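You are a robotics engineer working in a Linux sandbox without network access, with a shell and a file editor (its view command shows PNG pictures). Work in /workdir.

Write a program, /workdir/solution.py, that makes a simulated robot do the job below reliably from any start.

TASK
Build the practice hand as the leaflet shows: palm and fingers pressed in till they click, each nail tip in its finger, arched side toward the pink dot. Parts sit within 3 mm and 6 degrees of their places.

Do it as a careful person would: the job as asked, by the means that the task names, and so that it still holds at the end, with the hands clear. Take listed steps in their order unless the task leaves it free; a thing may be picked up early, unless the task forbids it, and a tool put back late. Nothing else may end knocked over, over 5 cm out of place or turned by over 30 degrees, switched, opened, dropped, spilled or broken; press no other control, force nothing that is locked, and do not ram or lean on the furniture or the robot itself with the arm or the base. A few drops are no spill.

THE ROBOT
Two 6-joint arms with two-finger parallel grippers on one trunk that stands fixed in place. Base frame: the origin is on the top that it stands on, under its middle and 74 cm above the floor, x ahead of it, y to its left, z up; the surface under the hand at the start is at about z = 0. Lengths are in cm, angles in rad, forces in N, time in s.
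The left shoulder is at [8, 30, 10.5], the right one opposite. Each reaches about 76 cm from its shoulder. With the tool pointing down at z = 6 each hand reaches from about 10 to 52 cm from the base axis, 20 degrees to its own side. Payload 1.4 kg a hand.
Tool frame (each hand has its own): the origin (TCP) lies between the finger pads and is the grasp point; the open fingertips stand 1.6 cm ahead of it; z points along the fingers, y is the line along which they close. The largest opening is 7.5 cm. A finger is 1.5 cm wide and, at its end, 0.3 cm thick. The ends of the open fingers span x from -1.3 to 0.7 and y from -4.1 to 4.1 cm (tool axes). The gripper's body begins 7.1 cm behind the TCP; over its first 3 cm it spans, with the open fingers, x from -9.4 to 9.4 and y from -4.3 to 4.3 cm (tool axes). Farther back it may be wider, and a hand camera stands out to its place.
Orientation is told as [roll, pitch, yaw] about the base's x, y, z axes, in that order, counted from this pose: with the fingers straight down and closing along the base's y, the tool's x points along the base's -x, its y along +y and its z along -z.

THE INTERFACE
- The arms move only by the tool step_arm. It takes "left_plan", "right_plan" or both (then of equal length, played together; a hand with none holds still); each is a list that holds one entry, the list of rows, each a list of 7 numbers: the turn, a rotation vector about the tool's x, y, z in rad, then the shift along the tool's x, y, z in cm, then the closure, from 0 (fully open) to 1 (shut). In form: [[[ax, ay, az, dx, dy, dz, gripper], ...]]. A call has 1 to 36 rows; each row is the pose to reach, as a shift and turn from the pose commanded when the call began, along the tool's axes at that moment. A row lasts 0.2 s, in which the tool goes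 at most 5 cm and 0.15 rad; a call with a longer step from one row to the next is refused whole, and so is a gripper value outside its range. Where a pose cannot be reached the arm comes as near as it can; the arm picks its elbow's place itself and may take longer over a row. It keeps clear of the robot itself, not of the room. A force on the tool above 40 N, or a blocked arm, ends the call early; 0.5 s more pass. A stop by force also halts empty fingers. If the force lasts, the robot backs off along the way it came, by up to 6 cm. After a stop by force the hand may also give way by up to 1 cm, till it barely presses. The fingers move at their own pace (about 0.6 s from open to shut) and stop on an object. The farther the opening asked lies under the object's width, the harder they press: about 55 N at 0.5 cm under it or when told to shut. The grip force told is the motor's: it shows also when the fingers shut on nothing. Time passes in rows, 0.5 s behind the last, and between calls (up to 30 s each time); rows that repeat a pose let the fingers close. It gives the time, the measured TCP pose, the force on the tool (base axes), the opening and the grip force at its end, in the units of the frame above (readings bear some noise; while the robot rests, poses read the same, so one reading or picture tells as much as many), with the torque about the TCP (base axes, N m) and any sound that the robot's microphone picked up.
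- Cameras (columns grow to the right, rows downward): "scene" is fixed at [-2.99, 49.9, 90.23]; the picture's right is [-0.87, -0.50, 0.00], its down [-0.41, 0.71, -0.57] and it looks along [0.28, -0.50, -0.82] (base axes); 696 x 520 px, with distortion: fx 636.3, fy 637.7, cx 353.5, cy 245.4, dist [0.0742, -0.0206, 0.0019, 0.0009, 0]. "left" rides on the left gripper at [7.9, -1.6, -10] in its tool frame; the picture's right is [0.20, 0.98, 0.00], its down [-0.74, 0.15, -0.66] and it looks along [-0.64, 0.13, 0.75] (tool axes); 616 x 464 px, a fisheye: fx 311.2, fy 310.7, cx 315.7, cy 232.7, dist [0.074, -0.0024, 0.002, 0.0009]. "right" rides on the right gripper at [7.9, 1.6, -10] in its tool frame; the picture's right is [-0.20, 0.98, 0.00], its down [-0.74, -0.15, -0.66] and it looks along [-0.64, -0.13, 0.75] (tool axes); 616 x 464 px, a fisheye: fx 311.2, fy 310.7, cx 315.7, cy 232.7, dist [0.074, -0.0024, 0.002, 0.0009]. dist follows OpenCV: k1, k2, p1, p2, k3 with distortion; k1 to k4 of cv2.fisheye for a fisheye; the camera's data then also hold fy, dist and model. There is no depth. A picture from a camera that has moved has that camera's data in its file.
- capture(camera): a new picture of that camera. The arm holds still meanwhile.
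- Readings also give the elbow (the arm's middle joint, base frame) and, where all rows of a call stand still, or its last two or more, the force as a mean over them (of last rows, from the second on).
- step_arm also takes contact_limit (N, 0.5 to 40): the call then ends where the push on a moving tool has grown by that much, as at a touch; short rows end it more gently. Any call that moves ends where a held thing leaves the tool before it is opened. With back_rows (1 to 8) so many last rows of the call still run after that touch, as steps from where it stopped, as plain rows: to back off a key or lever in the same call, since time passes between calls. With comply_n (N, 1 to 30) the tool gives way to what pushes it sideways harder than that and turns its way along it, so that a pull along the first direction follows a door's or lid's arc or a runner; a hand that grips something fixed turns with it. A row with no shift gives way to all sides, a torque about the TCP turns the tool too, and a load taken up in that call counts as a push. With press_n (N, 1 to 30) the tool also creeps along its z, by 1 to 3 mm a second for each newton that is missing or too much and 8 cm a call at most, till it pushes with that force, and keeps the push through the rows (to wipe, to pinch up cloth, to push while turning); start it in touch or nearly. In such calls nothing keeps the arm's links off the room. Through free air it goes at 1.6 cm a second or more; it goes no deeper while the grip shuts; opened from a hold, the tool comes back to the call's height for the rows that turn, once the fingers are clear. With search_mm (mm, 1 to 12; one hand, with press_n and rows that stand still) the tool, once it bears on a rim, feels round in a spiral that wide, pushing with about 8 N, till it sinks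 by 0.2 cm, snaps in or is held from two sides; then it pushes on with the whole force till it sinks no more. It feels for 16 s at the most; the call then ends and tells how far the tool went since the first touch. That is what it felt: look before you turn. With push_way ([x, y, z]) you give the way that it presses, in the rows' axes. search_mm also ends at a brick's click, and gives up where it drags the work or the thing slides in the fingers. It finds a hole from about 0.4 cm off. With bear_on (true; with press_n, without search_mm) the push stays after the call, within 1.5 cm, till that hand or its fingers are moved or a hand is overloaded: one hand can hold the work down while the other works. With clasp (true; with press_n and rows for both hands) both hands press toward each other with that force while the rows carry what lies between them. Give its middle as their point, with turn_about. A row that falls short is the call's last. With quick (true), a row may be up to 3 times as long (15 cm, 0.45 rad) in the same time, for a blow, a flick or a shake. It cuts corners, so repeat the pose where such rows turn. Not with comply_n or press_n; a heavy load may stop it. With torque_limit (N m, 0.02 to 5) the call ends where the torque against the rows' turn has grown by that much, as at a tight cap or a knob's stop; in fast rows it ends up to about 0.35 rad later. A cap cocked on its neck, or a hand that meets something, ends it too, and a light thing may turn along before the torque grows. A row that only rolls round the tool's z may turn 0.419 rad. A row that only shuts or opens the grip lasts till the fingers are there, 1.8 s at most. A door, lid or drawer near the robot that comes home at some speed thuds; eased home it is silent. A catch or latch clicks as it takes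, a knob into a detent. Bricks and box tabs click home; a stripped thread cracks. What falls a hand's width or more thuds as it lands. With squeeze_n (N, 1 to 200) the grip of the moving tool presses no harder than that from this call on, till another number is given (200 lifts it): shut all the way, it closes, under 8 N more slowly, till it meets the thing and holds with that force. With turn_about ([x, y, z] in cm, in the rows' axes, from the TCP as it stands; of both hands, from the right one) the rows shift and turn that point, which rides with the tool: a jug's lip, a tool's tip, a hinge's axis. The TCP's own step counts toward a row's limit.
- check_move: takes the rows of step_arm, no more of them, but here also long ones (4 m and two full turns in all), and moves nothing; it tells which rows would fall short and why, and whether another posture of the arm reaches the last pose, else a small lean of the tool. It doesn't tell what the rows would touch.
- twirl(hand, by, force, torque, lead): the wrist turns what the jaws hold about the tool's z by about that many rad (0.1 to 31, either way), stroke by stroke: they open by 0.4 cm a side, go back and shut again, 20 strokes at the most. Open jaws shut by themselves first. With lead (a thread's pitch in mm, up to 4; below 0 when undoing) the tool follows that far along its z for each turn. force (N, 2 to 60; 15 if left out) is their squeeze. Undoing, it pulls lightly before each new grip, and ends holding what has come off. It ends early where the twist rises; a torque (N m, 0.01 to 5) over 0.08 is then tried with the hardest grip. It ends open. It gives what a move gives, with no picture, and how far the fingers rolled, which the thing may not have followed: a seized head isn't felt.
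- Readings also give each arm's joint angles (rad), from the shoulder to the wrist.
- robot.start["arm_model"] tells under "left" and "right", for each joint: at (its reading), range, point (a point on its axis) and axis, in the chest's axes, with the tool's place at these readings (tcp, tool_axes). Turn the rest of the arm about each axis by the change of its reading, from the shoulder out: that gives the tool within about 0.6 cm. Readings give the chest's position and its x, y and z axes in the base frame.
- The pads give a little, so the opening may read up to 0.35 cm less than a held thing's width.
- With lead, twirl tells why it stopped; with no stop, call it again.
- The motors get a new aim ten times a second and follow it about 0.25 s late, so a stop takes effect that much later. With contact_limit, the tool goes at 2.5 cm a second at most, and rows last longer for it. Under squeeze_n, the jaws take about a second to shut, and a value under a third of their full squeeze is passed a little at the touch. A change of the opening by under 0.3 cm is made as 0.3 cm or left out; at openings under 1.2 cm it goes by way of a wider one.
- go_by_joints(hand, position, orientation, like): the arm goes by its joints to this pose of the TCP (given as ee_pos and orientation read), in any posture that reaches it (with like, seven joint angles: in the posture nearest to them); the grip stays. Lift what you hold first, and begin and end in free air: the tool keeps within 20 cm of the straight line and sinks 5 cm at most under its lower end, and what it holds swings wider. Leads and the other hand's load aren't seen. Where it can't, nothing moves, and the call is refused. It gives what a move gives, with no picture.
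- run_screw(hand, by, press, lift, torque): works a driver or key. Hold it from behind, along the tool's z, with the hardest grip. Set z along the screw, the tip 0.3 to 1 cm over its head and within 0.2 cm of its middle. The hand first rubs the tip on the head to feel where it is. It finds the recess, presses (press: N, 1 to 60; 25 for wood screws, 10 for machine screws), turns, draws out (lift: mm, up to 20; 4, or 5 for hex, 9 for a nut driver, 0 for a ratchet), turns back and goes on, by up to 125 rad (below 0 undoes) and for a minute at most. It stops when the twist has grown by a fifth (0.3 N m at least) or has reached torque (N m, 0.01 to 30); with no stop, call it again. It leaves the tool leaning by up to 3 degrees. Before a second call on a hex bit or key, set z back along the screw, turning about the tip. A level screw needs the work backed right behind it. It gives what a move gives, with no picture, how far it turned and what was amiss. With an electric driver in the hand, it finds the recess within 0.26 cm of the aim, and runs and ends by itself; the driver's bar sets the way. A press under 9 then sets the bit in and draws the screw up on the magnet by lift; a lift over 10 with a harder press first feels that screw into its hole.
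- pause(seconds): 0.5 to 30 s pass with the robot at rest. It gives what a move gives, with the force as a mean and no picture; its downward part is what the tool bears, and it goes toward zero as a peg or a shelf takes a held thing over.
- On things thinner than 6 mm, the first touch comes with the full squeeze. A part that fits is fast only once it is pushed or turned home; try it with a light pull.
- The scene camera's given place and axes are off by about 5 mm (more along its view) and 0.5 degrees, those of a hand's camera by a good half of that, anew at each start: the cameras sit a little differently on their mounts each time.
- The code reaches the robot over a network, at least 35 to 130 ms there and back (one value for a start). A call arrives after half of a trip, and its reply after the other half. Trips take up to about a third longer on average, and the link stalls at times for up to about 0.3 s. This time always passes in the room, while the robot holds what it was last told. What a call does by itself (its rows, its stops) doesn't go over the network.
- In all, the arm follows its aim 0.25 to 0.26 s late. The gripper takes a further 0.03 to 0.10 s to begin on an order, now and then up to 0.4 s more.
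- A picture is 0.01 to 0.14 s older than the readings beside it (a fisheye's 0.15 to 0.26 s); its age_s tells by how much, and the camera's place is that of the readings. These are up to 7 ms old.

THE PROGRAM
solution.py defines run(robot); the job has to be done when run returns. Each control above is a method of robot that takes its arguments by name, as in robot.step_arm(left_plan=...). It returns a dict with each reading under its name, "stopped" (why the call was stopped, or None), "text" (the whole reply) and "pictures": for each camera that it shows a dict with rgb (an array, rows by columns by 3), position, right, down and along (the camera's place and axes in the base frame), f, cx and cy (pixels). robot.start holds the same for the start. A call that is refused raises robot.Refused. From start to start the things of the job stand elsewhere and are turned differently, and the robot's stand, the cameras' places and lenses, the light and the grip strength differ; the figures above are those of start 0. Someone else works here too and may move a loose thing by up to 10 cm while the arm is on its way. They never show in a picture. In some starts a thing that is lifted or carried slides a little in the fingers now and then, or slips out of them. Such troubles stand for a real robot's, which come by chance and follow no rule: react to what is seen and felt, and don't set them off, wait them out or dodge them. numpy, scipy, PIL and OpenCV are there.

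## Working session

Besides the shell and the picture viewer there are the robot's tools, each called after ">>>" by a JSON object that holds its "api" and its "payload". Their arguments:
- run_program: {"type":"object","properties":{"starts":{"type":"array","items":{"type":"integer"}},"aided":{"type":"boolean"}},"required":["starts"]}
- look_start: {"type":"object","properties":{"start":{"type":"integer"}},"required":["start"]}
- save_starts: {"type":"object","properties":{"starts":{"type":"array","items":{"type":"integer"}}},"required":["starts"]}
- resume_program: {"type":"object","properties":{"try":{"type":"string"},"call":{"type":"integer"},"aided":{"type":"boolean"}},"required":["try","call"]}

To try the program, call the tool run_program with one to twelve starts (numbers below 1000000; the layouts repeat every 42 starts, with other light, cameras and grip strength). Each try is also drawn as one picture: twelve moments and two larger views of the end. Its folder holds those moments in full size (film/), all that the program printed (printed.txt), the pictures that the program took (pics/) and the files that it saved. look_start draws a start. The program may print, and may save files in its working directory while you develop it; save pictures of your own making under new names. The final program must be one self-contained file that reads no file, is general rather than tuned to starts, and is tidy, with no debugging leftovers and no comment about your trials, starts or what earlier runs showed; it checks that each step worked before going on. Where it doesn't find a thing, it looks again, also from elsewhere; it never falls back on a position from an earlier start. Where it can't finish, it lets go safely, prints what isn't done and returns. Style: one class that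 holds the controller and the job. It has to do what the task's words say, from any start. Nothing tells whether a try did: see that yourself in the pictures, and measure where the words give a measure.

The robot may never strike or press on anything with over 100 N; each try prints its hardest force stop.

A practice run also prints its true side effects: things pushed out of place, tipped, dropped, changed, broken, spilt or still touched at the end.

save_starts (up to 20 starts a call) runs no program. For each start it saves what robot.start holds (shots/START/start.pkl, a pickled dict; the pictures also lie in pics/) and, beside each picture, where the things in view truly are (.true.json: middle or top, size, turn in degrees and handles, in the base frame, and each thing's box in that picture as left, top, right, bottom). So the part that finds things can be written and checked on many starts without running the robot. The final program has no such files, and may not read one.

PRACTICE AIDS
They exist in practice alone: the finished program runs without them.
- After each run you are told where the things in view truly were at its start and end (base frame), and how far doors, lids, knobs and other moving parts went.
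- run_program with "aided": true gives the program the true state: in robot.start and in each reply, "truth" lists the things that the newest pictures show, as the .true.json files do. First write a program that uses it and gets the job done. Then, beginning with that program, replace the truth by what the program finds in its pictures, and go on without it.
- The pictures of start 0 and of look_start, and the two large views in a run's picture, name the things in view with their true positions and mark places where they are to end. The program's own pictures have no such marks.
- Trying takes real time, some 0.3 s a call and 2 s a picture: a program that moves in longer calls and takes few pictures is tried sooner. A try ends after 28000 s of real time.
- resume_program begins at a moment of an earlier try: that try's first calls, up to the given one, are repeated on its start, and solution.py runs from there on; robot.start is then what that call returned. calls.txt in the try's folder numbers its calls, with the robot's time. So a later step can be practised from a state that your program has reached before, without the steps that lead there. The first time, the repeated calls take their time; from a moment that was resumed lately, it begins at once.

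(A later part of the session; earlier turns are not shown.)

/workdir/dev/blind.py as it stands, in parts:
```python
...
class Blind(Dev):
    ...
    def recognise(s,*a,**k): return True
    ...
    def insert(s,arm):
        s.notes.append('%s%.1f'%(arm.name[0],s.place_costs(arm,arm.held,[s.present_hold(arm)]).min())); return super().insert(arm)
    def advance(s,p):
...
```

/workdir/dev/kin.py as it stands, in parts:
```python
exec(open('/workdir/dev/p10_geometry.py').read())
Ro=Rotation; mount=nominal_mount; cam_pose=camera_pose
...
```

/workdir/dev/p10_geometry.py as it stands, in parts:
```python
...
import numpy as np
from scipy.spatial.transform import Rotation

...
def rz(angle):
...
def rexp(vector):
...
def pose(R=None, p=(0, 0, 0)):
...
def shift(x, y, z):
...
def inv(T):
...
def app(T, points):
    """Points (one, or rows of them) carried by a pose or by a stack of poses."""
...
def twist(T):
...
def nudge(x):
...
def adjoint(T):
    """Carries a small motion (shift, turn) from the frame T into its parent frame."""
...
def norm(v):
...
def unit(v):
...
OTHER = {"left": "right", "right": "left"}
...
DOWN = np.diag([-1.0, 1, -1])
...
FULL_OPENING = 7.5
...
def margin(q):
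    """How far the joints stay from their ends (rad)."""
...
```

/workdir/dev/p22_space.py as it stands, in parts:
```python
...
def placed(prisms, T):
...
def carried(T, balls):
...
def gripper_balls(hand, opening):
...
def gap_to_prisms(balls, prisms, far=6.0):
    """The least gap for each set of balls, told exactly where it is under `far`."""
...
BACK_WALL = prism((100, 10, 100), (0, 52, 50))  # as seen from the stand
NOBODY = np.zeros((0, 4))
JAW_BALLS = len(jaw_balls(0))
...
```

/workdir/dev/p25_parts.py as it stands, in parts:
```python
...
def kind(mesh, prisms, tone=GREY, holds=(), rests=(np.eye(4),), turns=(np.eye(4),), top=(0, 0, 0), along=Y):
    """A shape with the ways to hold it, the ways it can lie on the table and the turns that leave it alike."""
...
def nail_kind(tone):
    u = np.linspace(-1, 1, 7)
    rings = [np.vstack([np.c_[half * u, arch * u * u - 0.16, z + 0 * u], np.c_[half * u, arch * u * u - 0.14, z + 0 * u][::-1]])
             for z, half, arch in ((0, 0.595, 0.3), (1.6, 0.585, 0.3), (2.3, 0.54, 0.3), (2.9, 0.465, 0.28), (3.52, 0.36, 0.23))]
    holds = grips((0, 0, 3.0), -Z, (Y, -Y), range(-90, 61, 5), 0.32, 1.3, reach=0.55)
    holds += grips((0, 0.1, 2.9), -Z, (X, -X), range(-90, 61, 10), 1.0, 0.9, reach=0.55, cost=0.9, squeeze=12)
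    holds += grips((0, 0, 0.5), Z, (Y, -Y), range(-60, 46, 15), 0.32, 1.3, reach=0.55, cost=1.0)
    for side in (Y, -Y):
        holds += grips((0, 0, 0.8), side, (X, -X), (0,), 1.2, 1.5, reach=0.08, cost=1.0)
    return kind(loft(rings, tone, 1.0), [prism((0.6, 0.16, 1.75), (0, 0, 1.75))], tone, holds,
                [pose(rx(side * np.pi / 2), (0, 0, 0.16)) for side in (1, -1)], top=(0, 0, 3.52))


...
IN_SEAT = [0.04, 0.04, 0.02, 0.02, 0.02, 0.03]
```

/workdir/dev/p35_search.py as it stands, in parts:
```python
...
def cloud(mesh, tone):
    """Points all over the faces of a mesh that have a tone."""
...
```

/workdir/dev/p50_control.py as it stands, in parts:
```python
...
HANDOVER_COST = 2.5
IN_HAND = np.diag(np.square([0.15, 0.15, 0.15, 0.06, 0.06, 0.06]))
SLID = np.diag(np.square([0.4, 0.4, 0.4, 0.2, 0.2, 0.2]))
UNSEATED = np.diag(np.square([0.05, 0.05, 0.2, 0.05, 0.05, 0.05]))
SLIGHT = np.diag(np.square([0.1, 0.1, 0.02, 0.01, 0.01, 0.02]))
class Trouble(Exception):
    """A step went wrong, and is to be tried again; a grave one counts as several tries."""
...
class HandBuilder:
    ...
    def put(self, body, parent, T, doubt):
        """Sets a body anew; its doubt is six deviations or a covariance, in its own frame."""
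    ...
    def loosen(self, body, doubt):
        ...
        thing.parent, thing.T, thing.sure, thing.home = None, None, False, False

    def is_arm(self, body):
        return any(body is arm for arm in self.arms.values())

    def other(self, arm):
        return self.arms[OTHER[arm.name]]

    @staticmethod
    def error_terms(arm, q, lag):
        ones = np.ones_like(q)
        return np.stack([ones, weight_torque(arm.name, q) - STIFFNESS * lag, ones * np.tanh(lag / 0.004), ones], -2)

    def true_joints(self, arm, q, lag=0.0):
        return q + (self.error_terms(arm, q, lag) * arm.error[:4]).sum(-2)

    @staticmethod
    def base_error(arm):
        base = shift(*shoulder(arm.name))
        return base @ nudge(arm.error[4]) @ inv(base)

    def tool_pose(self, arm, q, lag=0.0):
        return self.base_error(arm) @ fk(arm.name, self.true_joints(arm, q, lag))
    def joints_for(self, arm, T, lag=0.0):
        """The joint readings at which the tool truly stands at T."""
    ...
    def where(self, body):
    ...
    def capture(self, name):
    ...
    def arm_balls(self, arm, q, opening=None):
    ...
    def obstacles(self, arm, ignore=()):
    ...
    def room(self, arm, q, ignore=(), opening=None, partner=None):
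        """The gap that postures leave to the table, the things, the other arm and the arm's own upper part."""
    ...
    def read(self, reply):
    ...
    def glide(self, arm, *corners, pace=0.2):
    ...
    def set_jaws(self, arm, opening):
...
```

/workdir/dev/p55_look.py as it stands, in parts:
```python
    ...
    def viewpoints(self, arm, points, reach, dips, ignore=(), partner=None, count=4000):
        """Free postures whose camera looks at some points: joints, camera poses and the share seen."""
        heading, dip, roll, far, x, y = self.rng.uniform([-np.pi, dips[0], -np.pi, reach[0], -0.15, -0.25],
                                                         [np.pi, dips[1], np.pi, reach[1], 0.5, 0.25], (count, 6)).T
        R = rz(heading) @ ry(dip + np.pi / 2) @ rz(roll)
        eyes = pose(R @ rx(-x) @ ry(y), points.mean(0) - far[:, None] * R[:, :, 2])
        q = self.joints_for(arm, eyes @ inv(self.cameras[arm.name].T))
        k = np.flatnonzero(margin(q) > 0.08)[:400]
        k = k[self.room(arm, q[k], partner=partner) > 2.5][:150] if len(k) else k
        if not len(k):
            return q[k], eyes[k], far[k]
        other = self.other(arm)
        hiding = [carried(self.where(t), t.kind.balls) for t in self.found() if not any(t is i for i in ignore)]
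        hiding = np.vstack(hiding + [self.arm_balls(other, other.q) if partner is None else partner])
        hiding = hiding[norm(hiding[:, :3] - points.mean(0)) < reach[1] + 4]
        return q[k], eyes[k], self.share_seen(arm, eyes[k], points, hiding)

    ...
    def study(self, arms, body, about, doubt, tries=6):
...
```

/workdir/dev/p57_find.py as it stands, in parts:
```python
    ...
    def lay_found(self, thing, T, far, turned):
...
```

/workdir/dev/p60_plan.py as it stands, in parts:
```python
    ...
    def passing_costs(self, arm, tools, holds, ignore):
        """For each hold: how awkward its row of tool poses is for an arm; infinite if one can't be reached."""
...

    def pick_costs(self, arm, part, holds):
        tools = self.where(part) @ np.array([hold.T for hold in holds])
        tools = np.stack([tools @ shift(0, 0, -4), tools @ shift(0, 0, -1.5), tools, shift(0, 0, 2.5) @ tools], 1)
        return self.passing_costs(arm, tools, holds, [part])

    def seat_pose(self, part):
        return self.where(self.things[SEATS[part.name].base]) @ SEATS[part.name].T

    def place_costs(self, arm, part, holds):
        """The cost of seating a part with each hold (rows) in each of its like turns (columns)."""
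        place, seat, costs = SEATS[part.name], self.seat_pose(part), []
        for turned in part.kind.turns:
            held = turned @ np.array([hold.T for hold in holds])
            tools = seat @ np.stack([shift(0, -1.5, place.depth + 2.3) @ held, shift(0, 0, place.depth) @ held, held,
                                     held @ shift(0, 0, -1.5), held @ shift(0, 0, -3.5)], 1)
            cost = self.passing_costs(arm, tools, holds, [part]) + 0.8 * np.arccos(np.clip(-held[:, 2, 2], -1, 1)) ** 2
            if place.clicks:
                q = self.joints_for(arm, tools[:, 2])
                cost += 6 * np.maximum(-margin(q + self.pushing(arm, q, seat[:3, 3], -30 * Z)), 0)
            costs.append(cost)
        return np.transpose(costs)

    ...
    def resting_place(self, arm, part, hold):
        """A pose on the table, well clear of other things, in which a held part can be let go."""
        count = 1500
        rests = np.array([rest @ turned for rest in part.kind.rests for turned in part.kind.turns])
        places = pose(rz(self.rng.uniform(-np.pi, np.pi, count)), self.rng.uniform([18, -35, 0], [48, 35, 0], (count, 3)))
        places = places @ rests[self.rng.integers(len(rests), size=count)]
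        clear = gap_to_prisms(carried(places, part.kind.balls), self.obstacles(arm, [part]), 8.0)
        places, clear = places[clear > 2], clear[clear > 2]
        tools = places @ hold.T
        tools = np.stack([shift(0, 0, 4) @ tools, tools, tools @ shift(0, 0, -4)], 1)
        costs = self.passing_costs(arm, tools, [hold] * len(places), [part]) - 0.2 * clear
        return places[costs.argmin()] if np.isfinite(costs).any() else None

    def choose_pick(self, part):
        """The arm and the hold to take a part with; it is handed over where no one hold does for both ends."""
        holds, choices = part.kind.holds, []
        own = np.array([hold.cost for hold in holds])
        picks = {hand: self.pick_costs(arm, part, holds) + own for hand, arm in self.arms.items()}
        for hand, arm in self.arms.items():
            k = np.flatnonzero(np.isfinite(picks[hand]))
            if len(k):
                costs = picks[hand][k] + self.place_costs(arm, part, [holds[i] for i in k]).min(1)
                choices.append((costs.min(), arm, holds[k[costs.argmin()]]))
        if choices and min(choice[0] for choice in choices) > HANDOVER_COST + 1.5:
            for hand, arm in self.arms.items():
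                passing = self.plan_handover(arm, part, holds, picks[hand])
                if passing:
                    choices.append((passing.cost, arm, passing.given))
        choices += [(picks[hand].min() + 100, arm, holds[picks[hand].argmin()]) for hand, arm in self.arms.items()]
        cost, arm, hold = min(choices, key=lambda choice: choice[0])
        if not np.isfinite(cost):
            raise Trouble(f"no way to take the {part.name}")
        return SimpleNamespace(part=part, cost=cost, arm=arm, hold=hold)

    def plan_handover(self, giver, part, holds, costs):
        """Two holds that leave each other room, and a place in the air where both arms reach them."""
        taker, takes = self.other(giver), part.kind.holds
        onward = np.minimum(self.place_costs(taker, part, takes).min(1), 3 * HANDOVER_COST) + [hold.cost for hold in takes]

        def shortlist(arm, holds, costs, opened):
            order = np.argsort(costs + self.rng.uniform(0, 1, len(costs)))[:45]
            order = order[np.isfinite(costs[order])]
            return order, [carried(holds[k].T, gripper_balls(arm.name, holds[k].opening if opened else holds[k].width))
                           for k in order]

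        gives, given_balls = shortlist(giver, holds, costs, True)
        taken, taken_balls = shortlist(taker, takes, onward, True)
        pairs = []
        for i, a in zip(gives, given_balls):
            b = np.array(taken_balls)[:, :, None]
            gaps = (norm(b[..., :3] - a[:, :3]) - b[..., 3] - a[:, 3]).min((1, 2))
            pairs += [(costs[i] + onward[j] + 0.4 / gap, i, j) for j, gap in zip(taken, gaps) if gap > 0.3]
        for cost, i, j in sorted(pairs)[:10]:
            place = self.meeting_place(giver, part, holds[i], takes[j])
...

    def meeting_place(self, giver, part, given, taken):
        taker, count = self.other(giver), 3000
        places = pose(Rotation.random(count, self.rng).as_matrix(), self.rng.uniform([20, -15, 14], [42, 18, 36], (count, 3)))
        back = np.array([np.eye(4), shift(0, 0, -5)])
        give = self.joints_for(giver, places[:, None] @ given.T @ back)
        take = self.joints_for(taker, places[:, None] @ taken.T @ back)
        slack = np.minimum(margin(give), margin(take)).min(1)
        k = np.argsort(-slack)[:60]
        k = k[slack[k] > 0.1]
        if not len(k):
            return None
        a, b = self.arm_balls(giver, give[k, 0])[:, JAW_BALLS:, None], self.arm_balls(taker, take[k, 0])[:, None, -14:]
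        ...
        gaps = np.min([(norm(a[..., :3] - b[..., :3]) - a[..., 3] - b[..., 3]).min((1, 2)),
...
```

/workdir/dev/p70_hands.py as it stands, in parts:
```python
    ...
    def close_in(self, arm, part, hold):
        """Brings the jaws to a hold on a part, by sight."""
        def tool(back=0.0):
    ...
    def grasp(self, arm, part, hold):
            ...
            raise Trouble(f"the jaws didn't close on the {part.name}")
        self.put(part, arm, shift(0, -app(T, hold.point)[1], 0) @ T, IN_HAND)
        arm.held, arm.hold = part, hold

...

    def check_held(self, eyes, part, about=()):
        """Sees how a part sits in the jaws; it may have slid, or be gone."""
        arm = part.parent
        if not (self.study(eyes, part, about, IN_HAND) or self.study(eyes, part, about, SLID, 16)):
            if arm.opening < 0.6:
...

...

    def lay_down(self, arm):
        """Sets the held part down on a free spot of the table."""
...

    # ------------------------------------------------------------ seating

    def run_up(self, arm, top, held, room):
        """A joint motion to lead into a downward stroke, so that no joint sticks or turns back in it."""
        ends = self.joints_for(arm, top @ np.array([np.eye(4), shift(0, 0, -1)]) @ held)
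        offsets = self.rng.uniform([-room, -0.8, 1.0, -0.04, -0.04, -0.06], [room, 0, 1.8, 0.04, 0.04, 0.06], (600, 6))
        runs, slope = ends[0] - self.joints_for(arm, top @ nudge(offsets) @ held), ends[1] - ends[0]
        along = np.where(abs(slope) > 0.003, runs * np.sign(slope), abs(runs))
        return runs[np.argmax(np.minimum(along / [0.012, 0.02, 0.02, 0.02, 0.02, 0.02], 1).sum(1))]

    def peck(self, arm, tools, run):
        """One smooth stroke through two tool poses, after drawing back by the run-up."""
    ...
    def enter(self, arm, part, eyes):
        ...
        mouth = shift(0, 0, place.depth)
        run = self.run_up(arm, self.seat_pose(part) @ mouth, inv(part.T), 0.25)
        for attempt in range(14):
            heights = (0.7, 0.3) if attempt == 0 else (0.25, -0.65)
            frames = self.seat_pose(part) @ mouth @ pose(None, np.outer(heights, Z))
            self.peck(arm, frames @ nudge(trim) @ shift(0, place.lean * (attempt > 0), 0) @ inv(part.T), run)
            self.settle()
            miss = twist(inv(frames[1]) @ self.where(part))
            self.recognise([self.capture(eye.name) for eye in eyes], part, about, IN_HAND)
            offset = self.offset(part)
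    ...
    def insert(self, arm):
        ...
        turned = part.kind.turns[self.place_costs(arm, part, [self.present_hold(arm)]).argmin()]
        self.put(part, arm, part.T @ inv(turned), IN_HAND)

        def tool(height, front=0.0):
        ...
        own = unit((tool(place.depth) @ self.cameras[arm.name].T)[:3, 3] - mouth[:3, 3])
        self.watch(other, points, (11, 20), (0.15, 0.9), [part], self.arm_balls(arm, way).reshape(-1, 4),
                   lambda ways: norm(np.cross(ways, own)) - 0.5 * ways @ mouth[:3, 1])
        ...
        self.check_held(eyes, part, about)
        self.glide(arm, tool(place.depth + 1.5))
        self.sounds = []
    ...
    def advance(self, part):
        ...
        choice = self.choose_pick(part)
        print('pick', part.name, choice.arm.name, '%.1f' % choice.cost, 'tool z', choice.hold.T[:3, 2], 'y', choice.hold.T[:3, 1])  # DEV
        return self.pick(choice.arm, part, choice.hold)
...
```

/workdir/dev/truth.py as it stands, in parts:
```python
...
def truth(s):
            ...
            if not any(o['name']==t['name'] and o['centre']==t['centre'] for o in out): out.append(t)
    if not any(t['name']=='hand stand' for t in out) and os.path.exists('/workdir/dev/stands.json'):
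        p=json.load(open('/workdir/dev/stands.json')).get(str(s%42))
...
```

View /workdir/out/a.png

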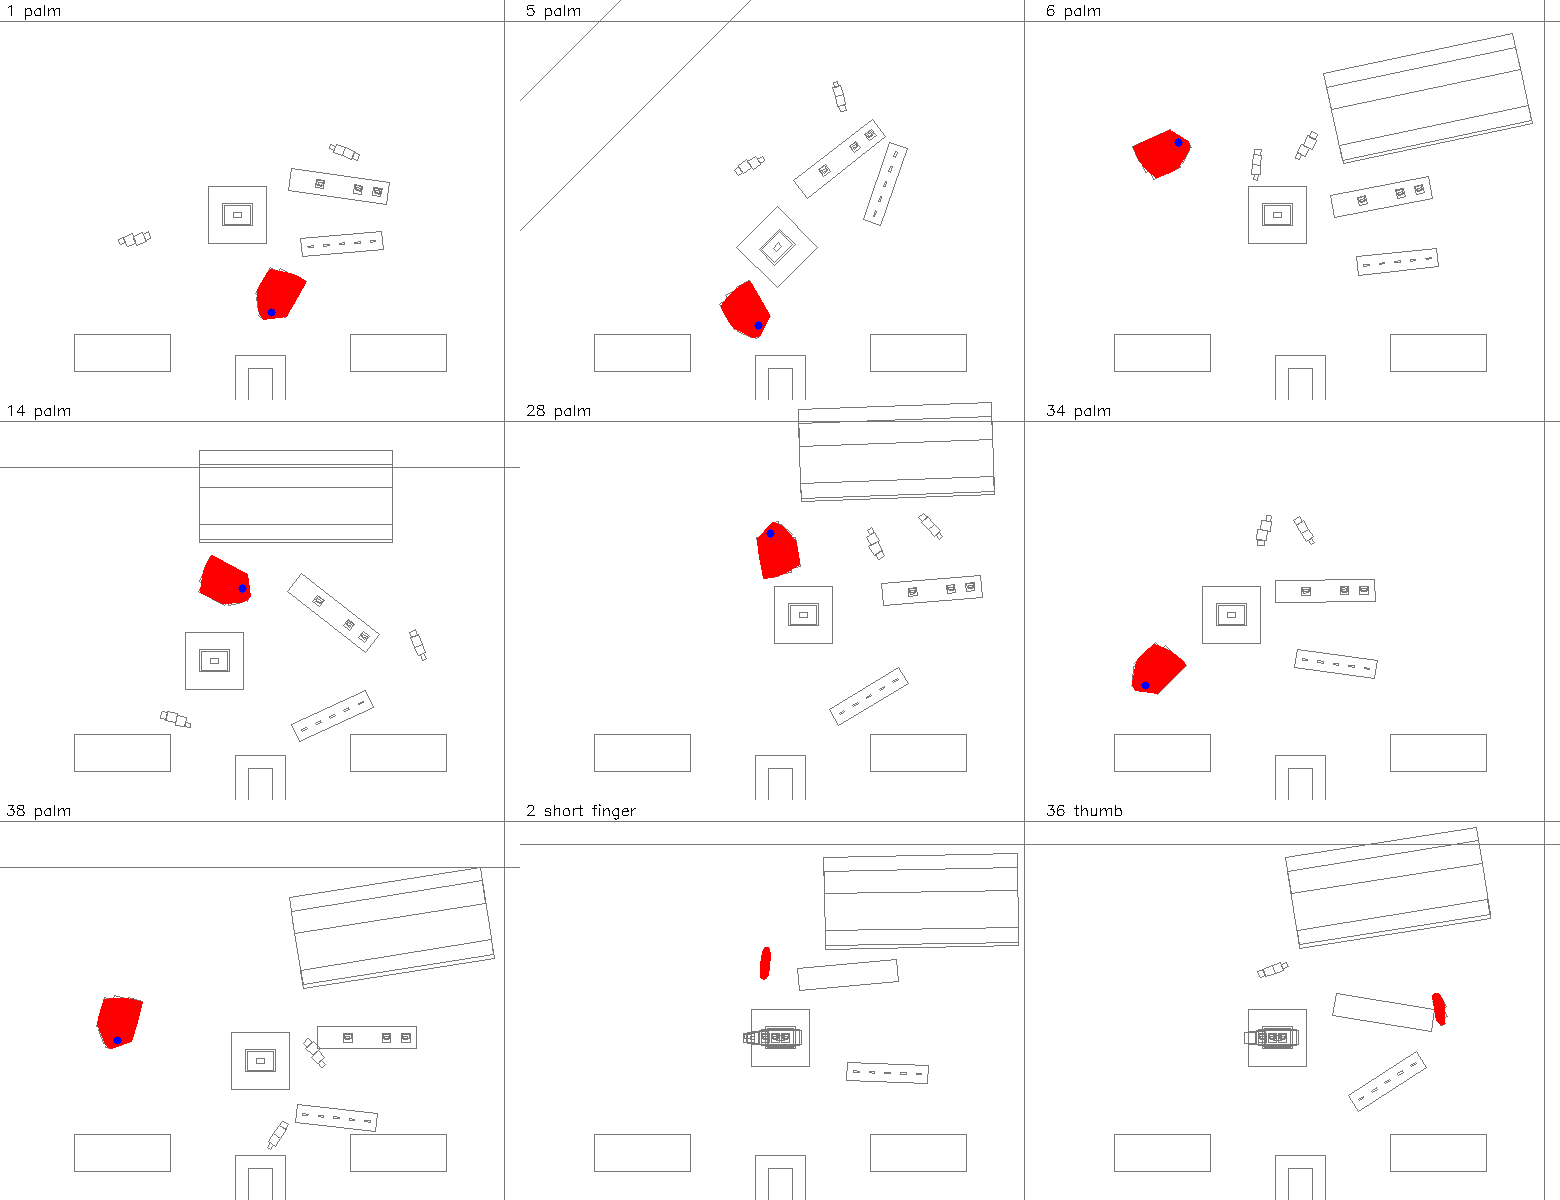

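```bash
cd /workdir/dev; cat > ed.py <<'E'
def sub(f,a,b,n=1):
    f='/workdir/dev/'+f; s=open(f).read(); assert s.count(a)>=1,(f,a); open(f,'w').write(s.replace(a,b) if n==0 else s.replace(a,b,n))
def cut(f,a,b,new):
    "replace from the start of a up to the start of b (None: the end)"
    f='/workdir/dev/'+f; s=open(f).read(); i=s.index(a); j=len(s) if b is None else s.index(b,i); open(f,'w').write(s[:i]+new+s[j:])
E
python - <<'E'
from ed import *
f='p60_plan.py'
cut(f,'    def pick_costs','    def seat_pose','''    def pick_costs(self, arm, part, holds, T=None):
        tools = (self.where(part) if T is None else T) @ np.array([hold.T for hold in holds])
        tools = np.stack([tools @ shift(0, 0, -4), tools @ shift(0, 0, -1.5), tools, shift(0, 0, 2.5) @ tools], 1)
        return self.passing_costs(arm, tools, holds, [part]) + [hold.cost for hold in holds]

''')
cut(f,'    def choose_pick','    def meeting_place','''    def choose_pick(self, part):
        """The arm and the hold to take a part with, or None; it is handed over where no hold does for both ends."""
        holds, choices = part.kind.holds, []
        picks = {hand: self.pick_costs(arm, part, holds) for hand, arm in self.arms.items()}
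        for hand, arm in self.arms.items():
            k = np.flatnonzero(np.isfinite(picks[hand]))
            if len(k):
                costs = picks[hand][k] + np.minimum(self.place_costs(arm, part, [holds[i] for i in k]).min(1), 100)
                choices.append((costs.min(), arm, holds[k[costs.argmin()]]))
        if choices and min(choice[0] for choice in choices) > HANDOVER_COST + 1.5:
            for hand, arm in self.arms.items():
                passing = self.plan_handover(arm, part, holds, picks[hand])
                if passing:
                    choices.append((passing.cost, arm, passing.given))
        cost, arm, hold = min(choices, key=lambda choice: choice[0], default=(np.inf, None, None))
        return hold and SimpleNamespace(cost=cost, arm=arm, hold=hold)

    def shortlist(self, costs, count):
        order = np.argsort(costs + self.rng.uniform(0, 1, len(costs)))[:count]
        return order[np.isfinite(costs[order])]

    def pair_costs(self, arm, holds, others):
        """How tight it gets for each hold of an arm (rows) beside each hold of the other arm (columns)."""
        a, b = (np.reshape([carried(hold.T, gripper_balls(hand, hold.opening)) for hold in some], (len(some), -1, 4))
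                for hand, some in ((arm.name, holds), (OTHER[arm.name], others)))
        gaps = np.array([(cdist(balls[:, :3], b[..., :3].reshape(-1, 3)) - balls[:, 3:]).min(0) for balls in a])
        gaps = (gaps.reshape(len(a), len(b), -1) - b[..., 3]).min(-1)
        return np.where(gaps > 0.3, HANDOVER_COST + 0.4 / np.maximum(gaps, 0.3), np.inf)

    def plan_handover(self, giver, part, holds, costs):
        """Two holds that leave each other room, and a place in the air where both arms reach them.

        The taker's hold either serves for seating the part, or for giving it back to a hold that does.
        """
        taker, takes = self.other(giver), part.kind.holds
        own = np.array([hold.cost for hold in takes])
        onward, back = (self.place_costs(arm, part, takes).min(1) + own for arm in (taker, giver))
        gives, taken, best = self.shortlist(costs, 45), self.shortlist(onward, 45), self.shortlist(back, 30)
        if len(best):
            spare = self.rng.permutation(len(takes))[:110]
            via = (self.pair_costs(taker, [takes[j] for j in spare], [takes[j] for j in best]) + back[best]).min(1)
            onward[spare] = np.minimum(onward[spare], own[spare] + via)
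            taken = np.union1d(taken, spare)
        if not len(gives) or not len(taken):
            return None
        pairs = costs[gives, None] + self.pair_costs(giver, [holds[i] for i in gives], [takes[j] for j in taken]) + onward[taken]
        for _ in range(25):
            i, j = np.unravel_index(pairs.argmin(), pairs.shape)
            if not np.isfinite(pairs[i, j]):
                break
            place = self.meeting_place(giver, part, holds[gives[i]], takes[taken[j]])
            if place is not None:
                return SimpleNamespace(cost=pairs[i, j], given=holds[gives[i]], taken=takes[taken[j]], place=place)
            pairs[:, j] += 0.3
            pairs[i, j] = np.inf
        return None

''')
s=open('/workdir/dev/'+f).read()
s+='''
    def shoves(self, part, count=500):
        """Pushes along the table that keep a part clear of other things: where they touch, their strokes, its poses."""
        T = self.where(part)
        skin = app(T, cloud(part.kind.mesh, part.kind.tone)[::3]) * [1, 1, 0]
        middle, size = skin.mean(0), 0.7 * norm(skin.std(0))
        heading, aside, length = self.rng.uniform([-np.pi, 0.1, 2.5], [np.pi, 0.9, 9], (count, 3)).T
        along, across = np.moveaxis(skin @ rz(heading), -1, 0)[:2]
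        line = across.min(1) + aside * np.ptp(across, axis=1)
        touches = skin[(along + 100 * (abs(across - line[:, None]) > 0.3)).argmin(1)]
        strokes = rz(heading)[:, :, 0] * length[:, None]
        places, yaws, poses = np.tile(middle, (count, 1)), np.zeros(count), []
        for _ in range(8):
            lever, step = (rz(yaws) @ (touches - middle)[..., None])[..., 0], strokes / 8
            slide = (size ** 2 * step + lever * (lever * step).sum(1)[:, None]) / (size ** 2 + norm(lever)[:, None] ** 2)
            places, yaws = places + slide, yaws + np.cross(lever, slide)[:, 2] / size ** 2
            poses.append(pose(rz(yaws), places) @ shift(*-middle) @ T)
        poses = np.stack(poses, 1)
        solids = self.obstacles(self.arms["left"], [part])
        gaps = gap_to_prisms(carried(poses, part.kind.balls), solids)
        least = min(gap_to_prisms(carried(T, part.kind.balls), solids) - 0.1, 1.2)
        merit = np.minimum(gaps[:, -1], 4) - 0.1 * norm(places - OPEN_TABLE) + self.rng.uniform(0, 3, count)
        k = np.argsort(-merit)
        k = k[(gaps[k].min(1) > least) & (abs(yaws[k]) < 1.3)]
        return touches[k], strokes[k], poses[k]

    def plan_shove(self, part):
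        """A push with shut jaws that should leave a part where it can be taken, or nearer to that."""
        T, plans = self.where(part), []
        for touch, stroke, poses in zip(*self.shoves(part)):
            lean = np.c_[self.rng.uniform(-0.6, 0.6, (150, 2)), np.zeros(150)]
            R = rexp(lean) @ rz(self.rng.uniform(-np.pi, np.pi, 150)) @ DOWN
            tools = pose(R, touch + 0.6 * Z - R @ [0.05, 0, 1.46])
            tools = tools[gap_to_prisms(carried(shift(*-unit(stroke)) @ tools, gripper_balls("left", 0)),
                                        placed(part.kind.prisms, T)) > 0.1]
            starts, ends = shift(*-1.8 * unit(stroke)) @ tools, shift(*stroke) @ tools
            rows = np.stack([starts @ shift(0, 0, -4), starts, (starts + ends) / 2, ends, shift(0, 0, 4) @ ends], 1)
            holds = [SimpleNamespace(T=inv(T) @ start, opening=0.0) for start in starts]
            costs = {hand: self.passing_costs(arm, rows, holds, [part]) for hand, arm in self.arms.items()}
            hand = min(costs, key=lambda hand: costs[hand].min(initial=np.inf))
            if np.isfinite(costs[hand]).any():
                picks = [min(self.pick_costs(arm, part, part.kind.holds, after).min() for arm in self.arms.values())
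                         for after in poses[[4, 7]]]
                plans.append(SimpleNamespace(cost=costs[hand].min() + np.minimum(picks, 8).sum(), arm=self.arms[hand],
                                             hold=holds[costs[hand].argmin()], stroke=stroke + 1.8 * unit(stroke), after=poses[-1]))
            if len(plans) == 20:
                break
        return min(plans, key=lambda plan: plan.cost, default=None)
'''
open('/workdir/dev/'+f,'w').write(s)
sub(f,'- 0.2 * clear\n','- 0.2 * clear + 0.03 * norm(places[:, :3, 3] - OPEN_TABLE)\n')
sub(f,'''            if place.clicks:
                q = self.joints_for(arm, tools[:, 2])''','''            if place.clicks:
                q = self.joints_for(arm, tools[:, 2])''')
sub('p10_geometry.py','from scipy.spatial.transform','from scipy.spatial.distance import cdist\nfrom scipy.spatial.transform')
sub('p22_space.py','NOBODY = np','OPEN_TABLE = np.array([33.0, 0, 0])\nNOBODY = np')
f='p70_hands.py'
sub(f,'''        print('pick', part.name, choice.arm.name''','''        if choice is None:
            return self.shove(part)
        print('pick', part.name, choice.arm.name''')
sub(f,'''    # ------------------------------------------------------------ seating
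''','''    def shove(self, part):
        """Pushes a part that can't be taken as it lies."""
        plan = part.parent is None and self.plan_shove(part)
        if not plan:
            raise Trouble(f"no way to take the {part.name}", 3)
        print('shove', plan.arm.name, '%.1f' % plan.cost, plan.stroke, fmt(twist(inv(self.where(part)) @ plan.after)))  # DEV
        self.close_in(plan.arm, part, plan.hold)
        end = shift(*plan.stroke) @ self.where(plan.arm)
        self.lay_found(part, plan.after, 1.0, 0.2)
        part.sure = False
        self.glide(plan.arm, end, pace=0.12)
        self.glide(plan.arm, shift(*-unit(plan.stroke)) @ end, shift(*(4 * Z - unit(plan.stroke))) @ end)
        self.set_jaws(plan.arm, FULL_OPENING)

    # ------------------------------------------------------------ seating
''')
sub(f,"[-room, -0.8, 1.0, -0.04, -0.04, -0.06], [room, 0, 1.8, 0.04, 0.04, 0.06]","[-0.25, -0.8, 0.8, -0.04, -0.04, -0.06], [0.25, -0.3, 1.8, 0.04, 0.04, 0.06]")
sub(f,"def run_up(self, arm, top, held, room):","def run_up(self, arm, top, held):")
sub(f,"inv(part.T), 0.25)","inv(part.T))")
sub(f,"        return runs[np.argmax(np.minimum(along / [0.012, 0.02, 0.02, 0.02, 0.02, 0.02], 1).sum(1))]",
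"""        merit = np.minimum(along / [0.012, 0.02, 0.02, 0.02, 0.02, 0.02], 1).sum(1)
        return runs[np.argmax(merit + 100 * np.minimum(margin(ends[0] - runs) - 0.02, 0))]""")
sub(f,'''            heights = (0.7, 0.3) if attempt == 0 else (0.25, -0.65)
            frames = self.seat_pose(part) @ mouth @ pose(None, np.outer(heights, Z))
            self.peck(arm, frames @ nudge(trim) @ shift(0, place.lean * (attempt > 0), 0) @ inv(part.T), run)
''','''            heights, front = ((0.7, 0.3), 2 * place.lean) if attempt == 0 else ((0.25, -0.65), 0)
            frames = self.seat_pose(part) @ mouth @ pose(None, np.outer(heights, Z) - front * Y)
            self.peck(arm, frames @ nudge(trim) @ shift(0, place.lean * (attempt > 0), 0) @ inv(part.T), run)
''')
sub(f,"self.glide(arm, tool(place.depth + 1.5))","self.glide(arm, tool(place.depth + 1.5, 0.5))")
sub(f,"self.arm_balls(arm, way).reshape(-1, 4),","self.arm_balls(arm, way),")
sub(f,"self.recognise([self.capture(eye.name) for eye in eyes], part, about, IN_HAND)","self.recognise([self.capture(eye.name) for eye in eyes], part, about, self.in_hand(part))")
sub(f,"self.study(eyes, part, about, IN_HAND) or self.study(eyes, part, about, SLID, 16)","self.study(eyes, part, about, self.in_hand(part)) or self.study(eyes, part, about, self.in_hand(part, 3), 16)")
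sub(f,"self.study(eyes, part, about, IN_HAND)","self.study(eyes, part, about, self.in_hand(part))")
sub(f,'''        self.put(part, arm, shift(0, -app(T, hold.point)[1], 0) @ T, IN_HAND)
''','''        self.put(part, arm, shift(0, -app(T, hold.point)[1], 0) @ T, IN_SEAT)
        self.loosen(part, self.in_hand(part))
''')
sub(f,"self.put(part, arm, part.T @ inv(turned), IN_HAND)","self.put(part, arm, part.T @ inv(turned), IN_SEAT)\n        self.loosen(part, self.in_hand(part))")
sub(f,'''    def check_held(self''','''    @staticmethod
    def in_hand(part, scale=1):
        """How far a held part may have slid and pivoted between the pads."""
        into = adjoint(inv(part.T) @ shift(0.05, 0, 0.85))
        return into @ np.diag(np.square([0.15, 0.08, 0.15, 0.045, 0.09, 0.045])) @ into.T * scale ** 2

    def check_held(self''')
f='p50_control.py'
cut(f,'IN_HAND = np','UNSEATED','')
f='p55_look.py'
sub(f,"self.room(arm, q[k], partner=partner) > 2.5","self.room(arm, q[k], partner=None if partner is None else np.vstack(partner)) > 2.5")
sub(f,"if partner is None else partner])","if partner is None else partner[1]])")
sub('p25_parts.py',"1.0, 0.9, reach=0.55, cost=0.9, squeeze=12)","1.0, 0.9, reach=0.55, cost=3.0)")
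sub('blind.py',"    def lay_down(s","    def shove(s,*a): s.notes.append('S'); return super().shove(*a)\n    def lay_down(s")
sub('blind.py',"s.notes.append('%s%.1f'%(arm.name[0],","s.notes.append('%s%.1f'%(arm.name[0]+'E'*(arm.hold.cost==3),")
E
(python blind.py $(seq 0 2 41) > /tmp/b0.txt 2>&1 &) ; timeout 570 python blind.py $(seq 1 2 41) > /tmp/b1.txt 2>&1; cat > bl.sh <<'E'
sort -n /tmp/b0.txt /tmp/b1.txt | sed -E 's/ [a-z]{2}:[lr][01]\.[0-9]( |$)/ /g;s/ [a-z]{2}:[lr][01]\.[0-9]( |$)/ /g; s/ (pa|th|sh):H,[lr][01]\.[0-9]( |$)/ /g; s/ (pa|th|sh):H,[lr][01]\.[0-9]( |$)/ /g;s/ [a-z]{2}:[lr][01]\.[0-9]( |$)/ /g' | cut -c1-300
E
bash bl.sh
```

```text
                                                             ^^^^^^^
                                                    ~~~~~~~^^^
                                                 ~~~~~~~~~~~~~^^^^
           ~~~~~~~~~~^^^^^^
         ~~~~~~~~~~~~~~~^^^
    a.opening=FULL_OPENING*(1-a.closure) if a.closure<1 else s.width
    def shove(s,*a): s.notes.append('S'); return super().shove(*a)
    return self.shove(part)
    self.advance(part)
    self.close_in(plan.arm, part, plan.hold)
    self.play({arm.name: [arm.aim] * 2})
    self.set_jaws(arm, hold.opening)
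    try: super().advance(p)
    with contextlib.redirect_stdout(io.StringIO()): s.mount(p)
    ~~~~~~~~~^^^^^^^^^^^^^^^^^^^^^^^^^^^
    ~~~~~~~~~~~~^^^^^^
    ~~~~~~~~~~~~~^^^^^^^^^^^^^^^^^^^
    ~~~~~~~~~~~~~^^^^^^^^^^^^^^^^^^^^^^^^^^^
  File "/workdir/dev/blind.py", line 14, in play
  File "/workdir/dev/blind.py", line 28, in shove
  File "/workdir/dev/blind.py", line 33, in advance
  File "/workdir/dev/blind.py", line 46, in <module>
  File "all", line 1297, in set_jaws
  File "all", line 1787, in close_in
  File "all", line 1880, in shove
  File "all", line 2033, in advance
  File "all", line 2042, in mount
0 cu:l0.5,noeye wr:l0.3,noeye pu:lE0.8 1044/19
AttributeError: 'Blind' object has no attribute 'width'
Traceback (most recent call last):
1 cu:r0.6,noeye wr:l0.3,noeye pa:S,H,r0.4 1082/25
3 cu:l0.6,noeye wr:l0.3,noeye sh:S,H,l0.5 1043/30
```

```bash
cd /workdir; ls dev; wc -l dev/p??_*.py
```

```text
__pycache__
a1.py
a2.py
bl.sh
blind.py
build.py
c1.py
cams.pkl
col.py
ctl.py
dev.py
e1.py
e2.py
e3.py
ed.py
f1.py
f2.py
g1.py
g2.py
k0.py
kin.py
kin_old.py
leaf.py
lg.py
lib.py
lp.sh
m_fing.py
m_palm.py
m_palm2.py
m_rest.py
mock.py
models.py
n1.py
n2.py
p10_geometry.py
p20_shapes.py
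p22_space.py
p25_parts.py
p30_vision.py
p35_search.py
p50_control.py
p55_look.py
p57_find.py
p60_plan.py
p70_hands.py
palm.pkl
r1.py
s1.py
sf.py
sheet.py
short.pkl
sl.py
stands.json
t1.py
t2.py
t_find.py
t_plan.py
thumb.pkl
truth.py
vis.py
vs.py
vt.py
vz.py
w1.py
why.py
   235 dev/p10_geometry.py
    86 dev/p20_shapes.py
   146 dev/p22_space.py
   176 dev/p25_parts.py
   195 dev/p30_vision.py
    70 dev/p35_search.py
   389 dev/p50_control.py
   102 dev/p55_look.py
   186 dev/p57_find.py
   191 dev/p60_plan.py
   274 dev/p70_hands.py
  2050 total
```

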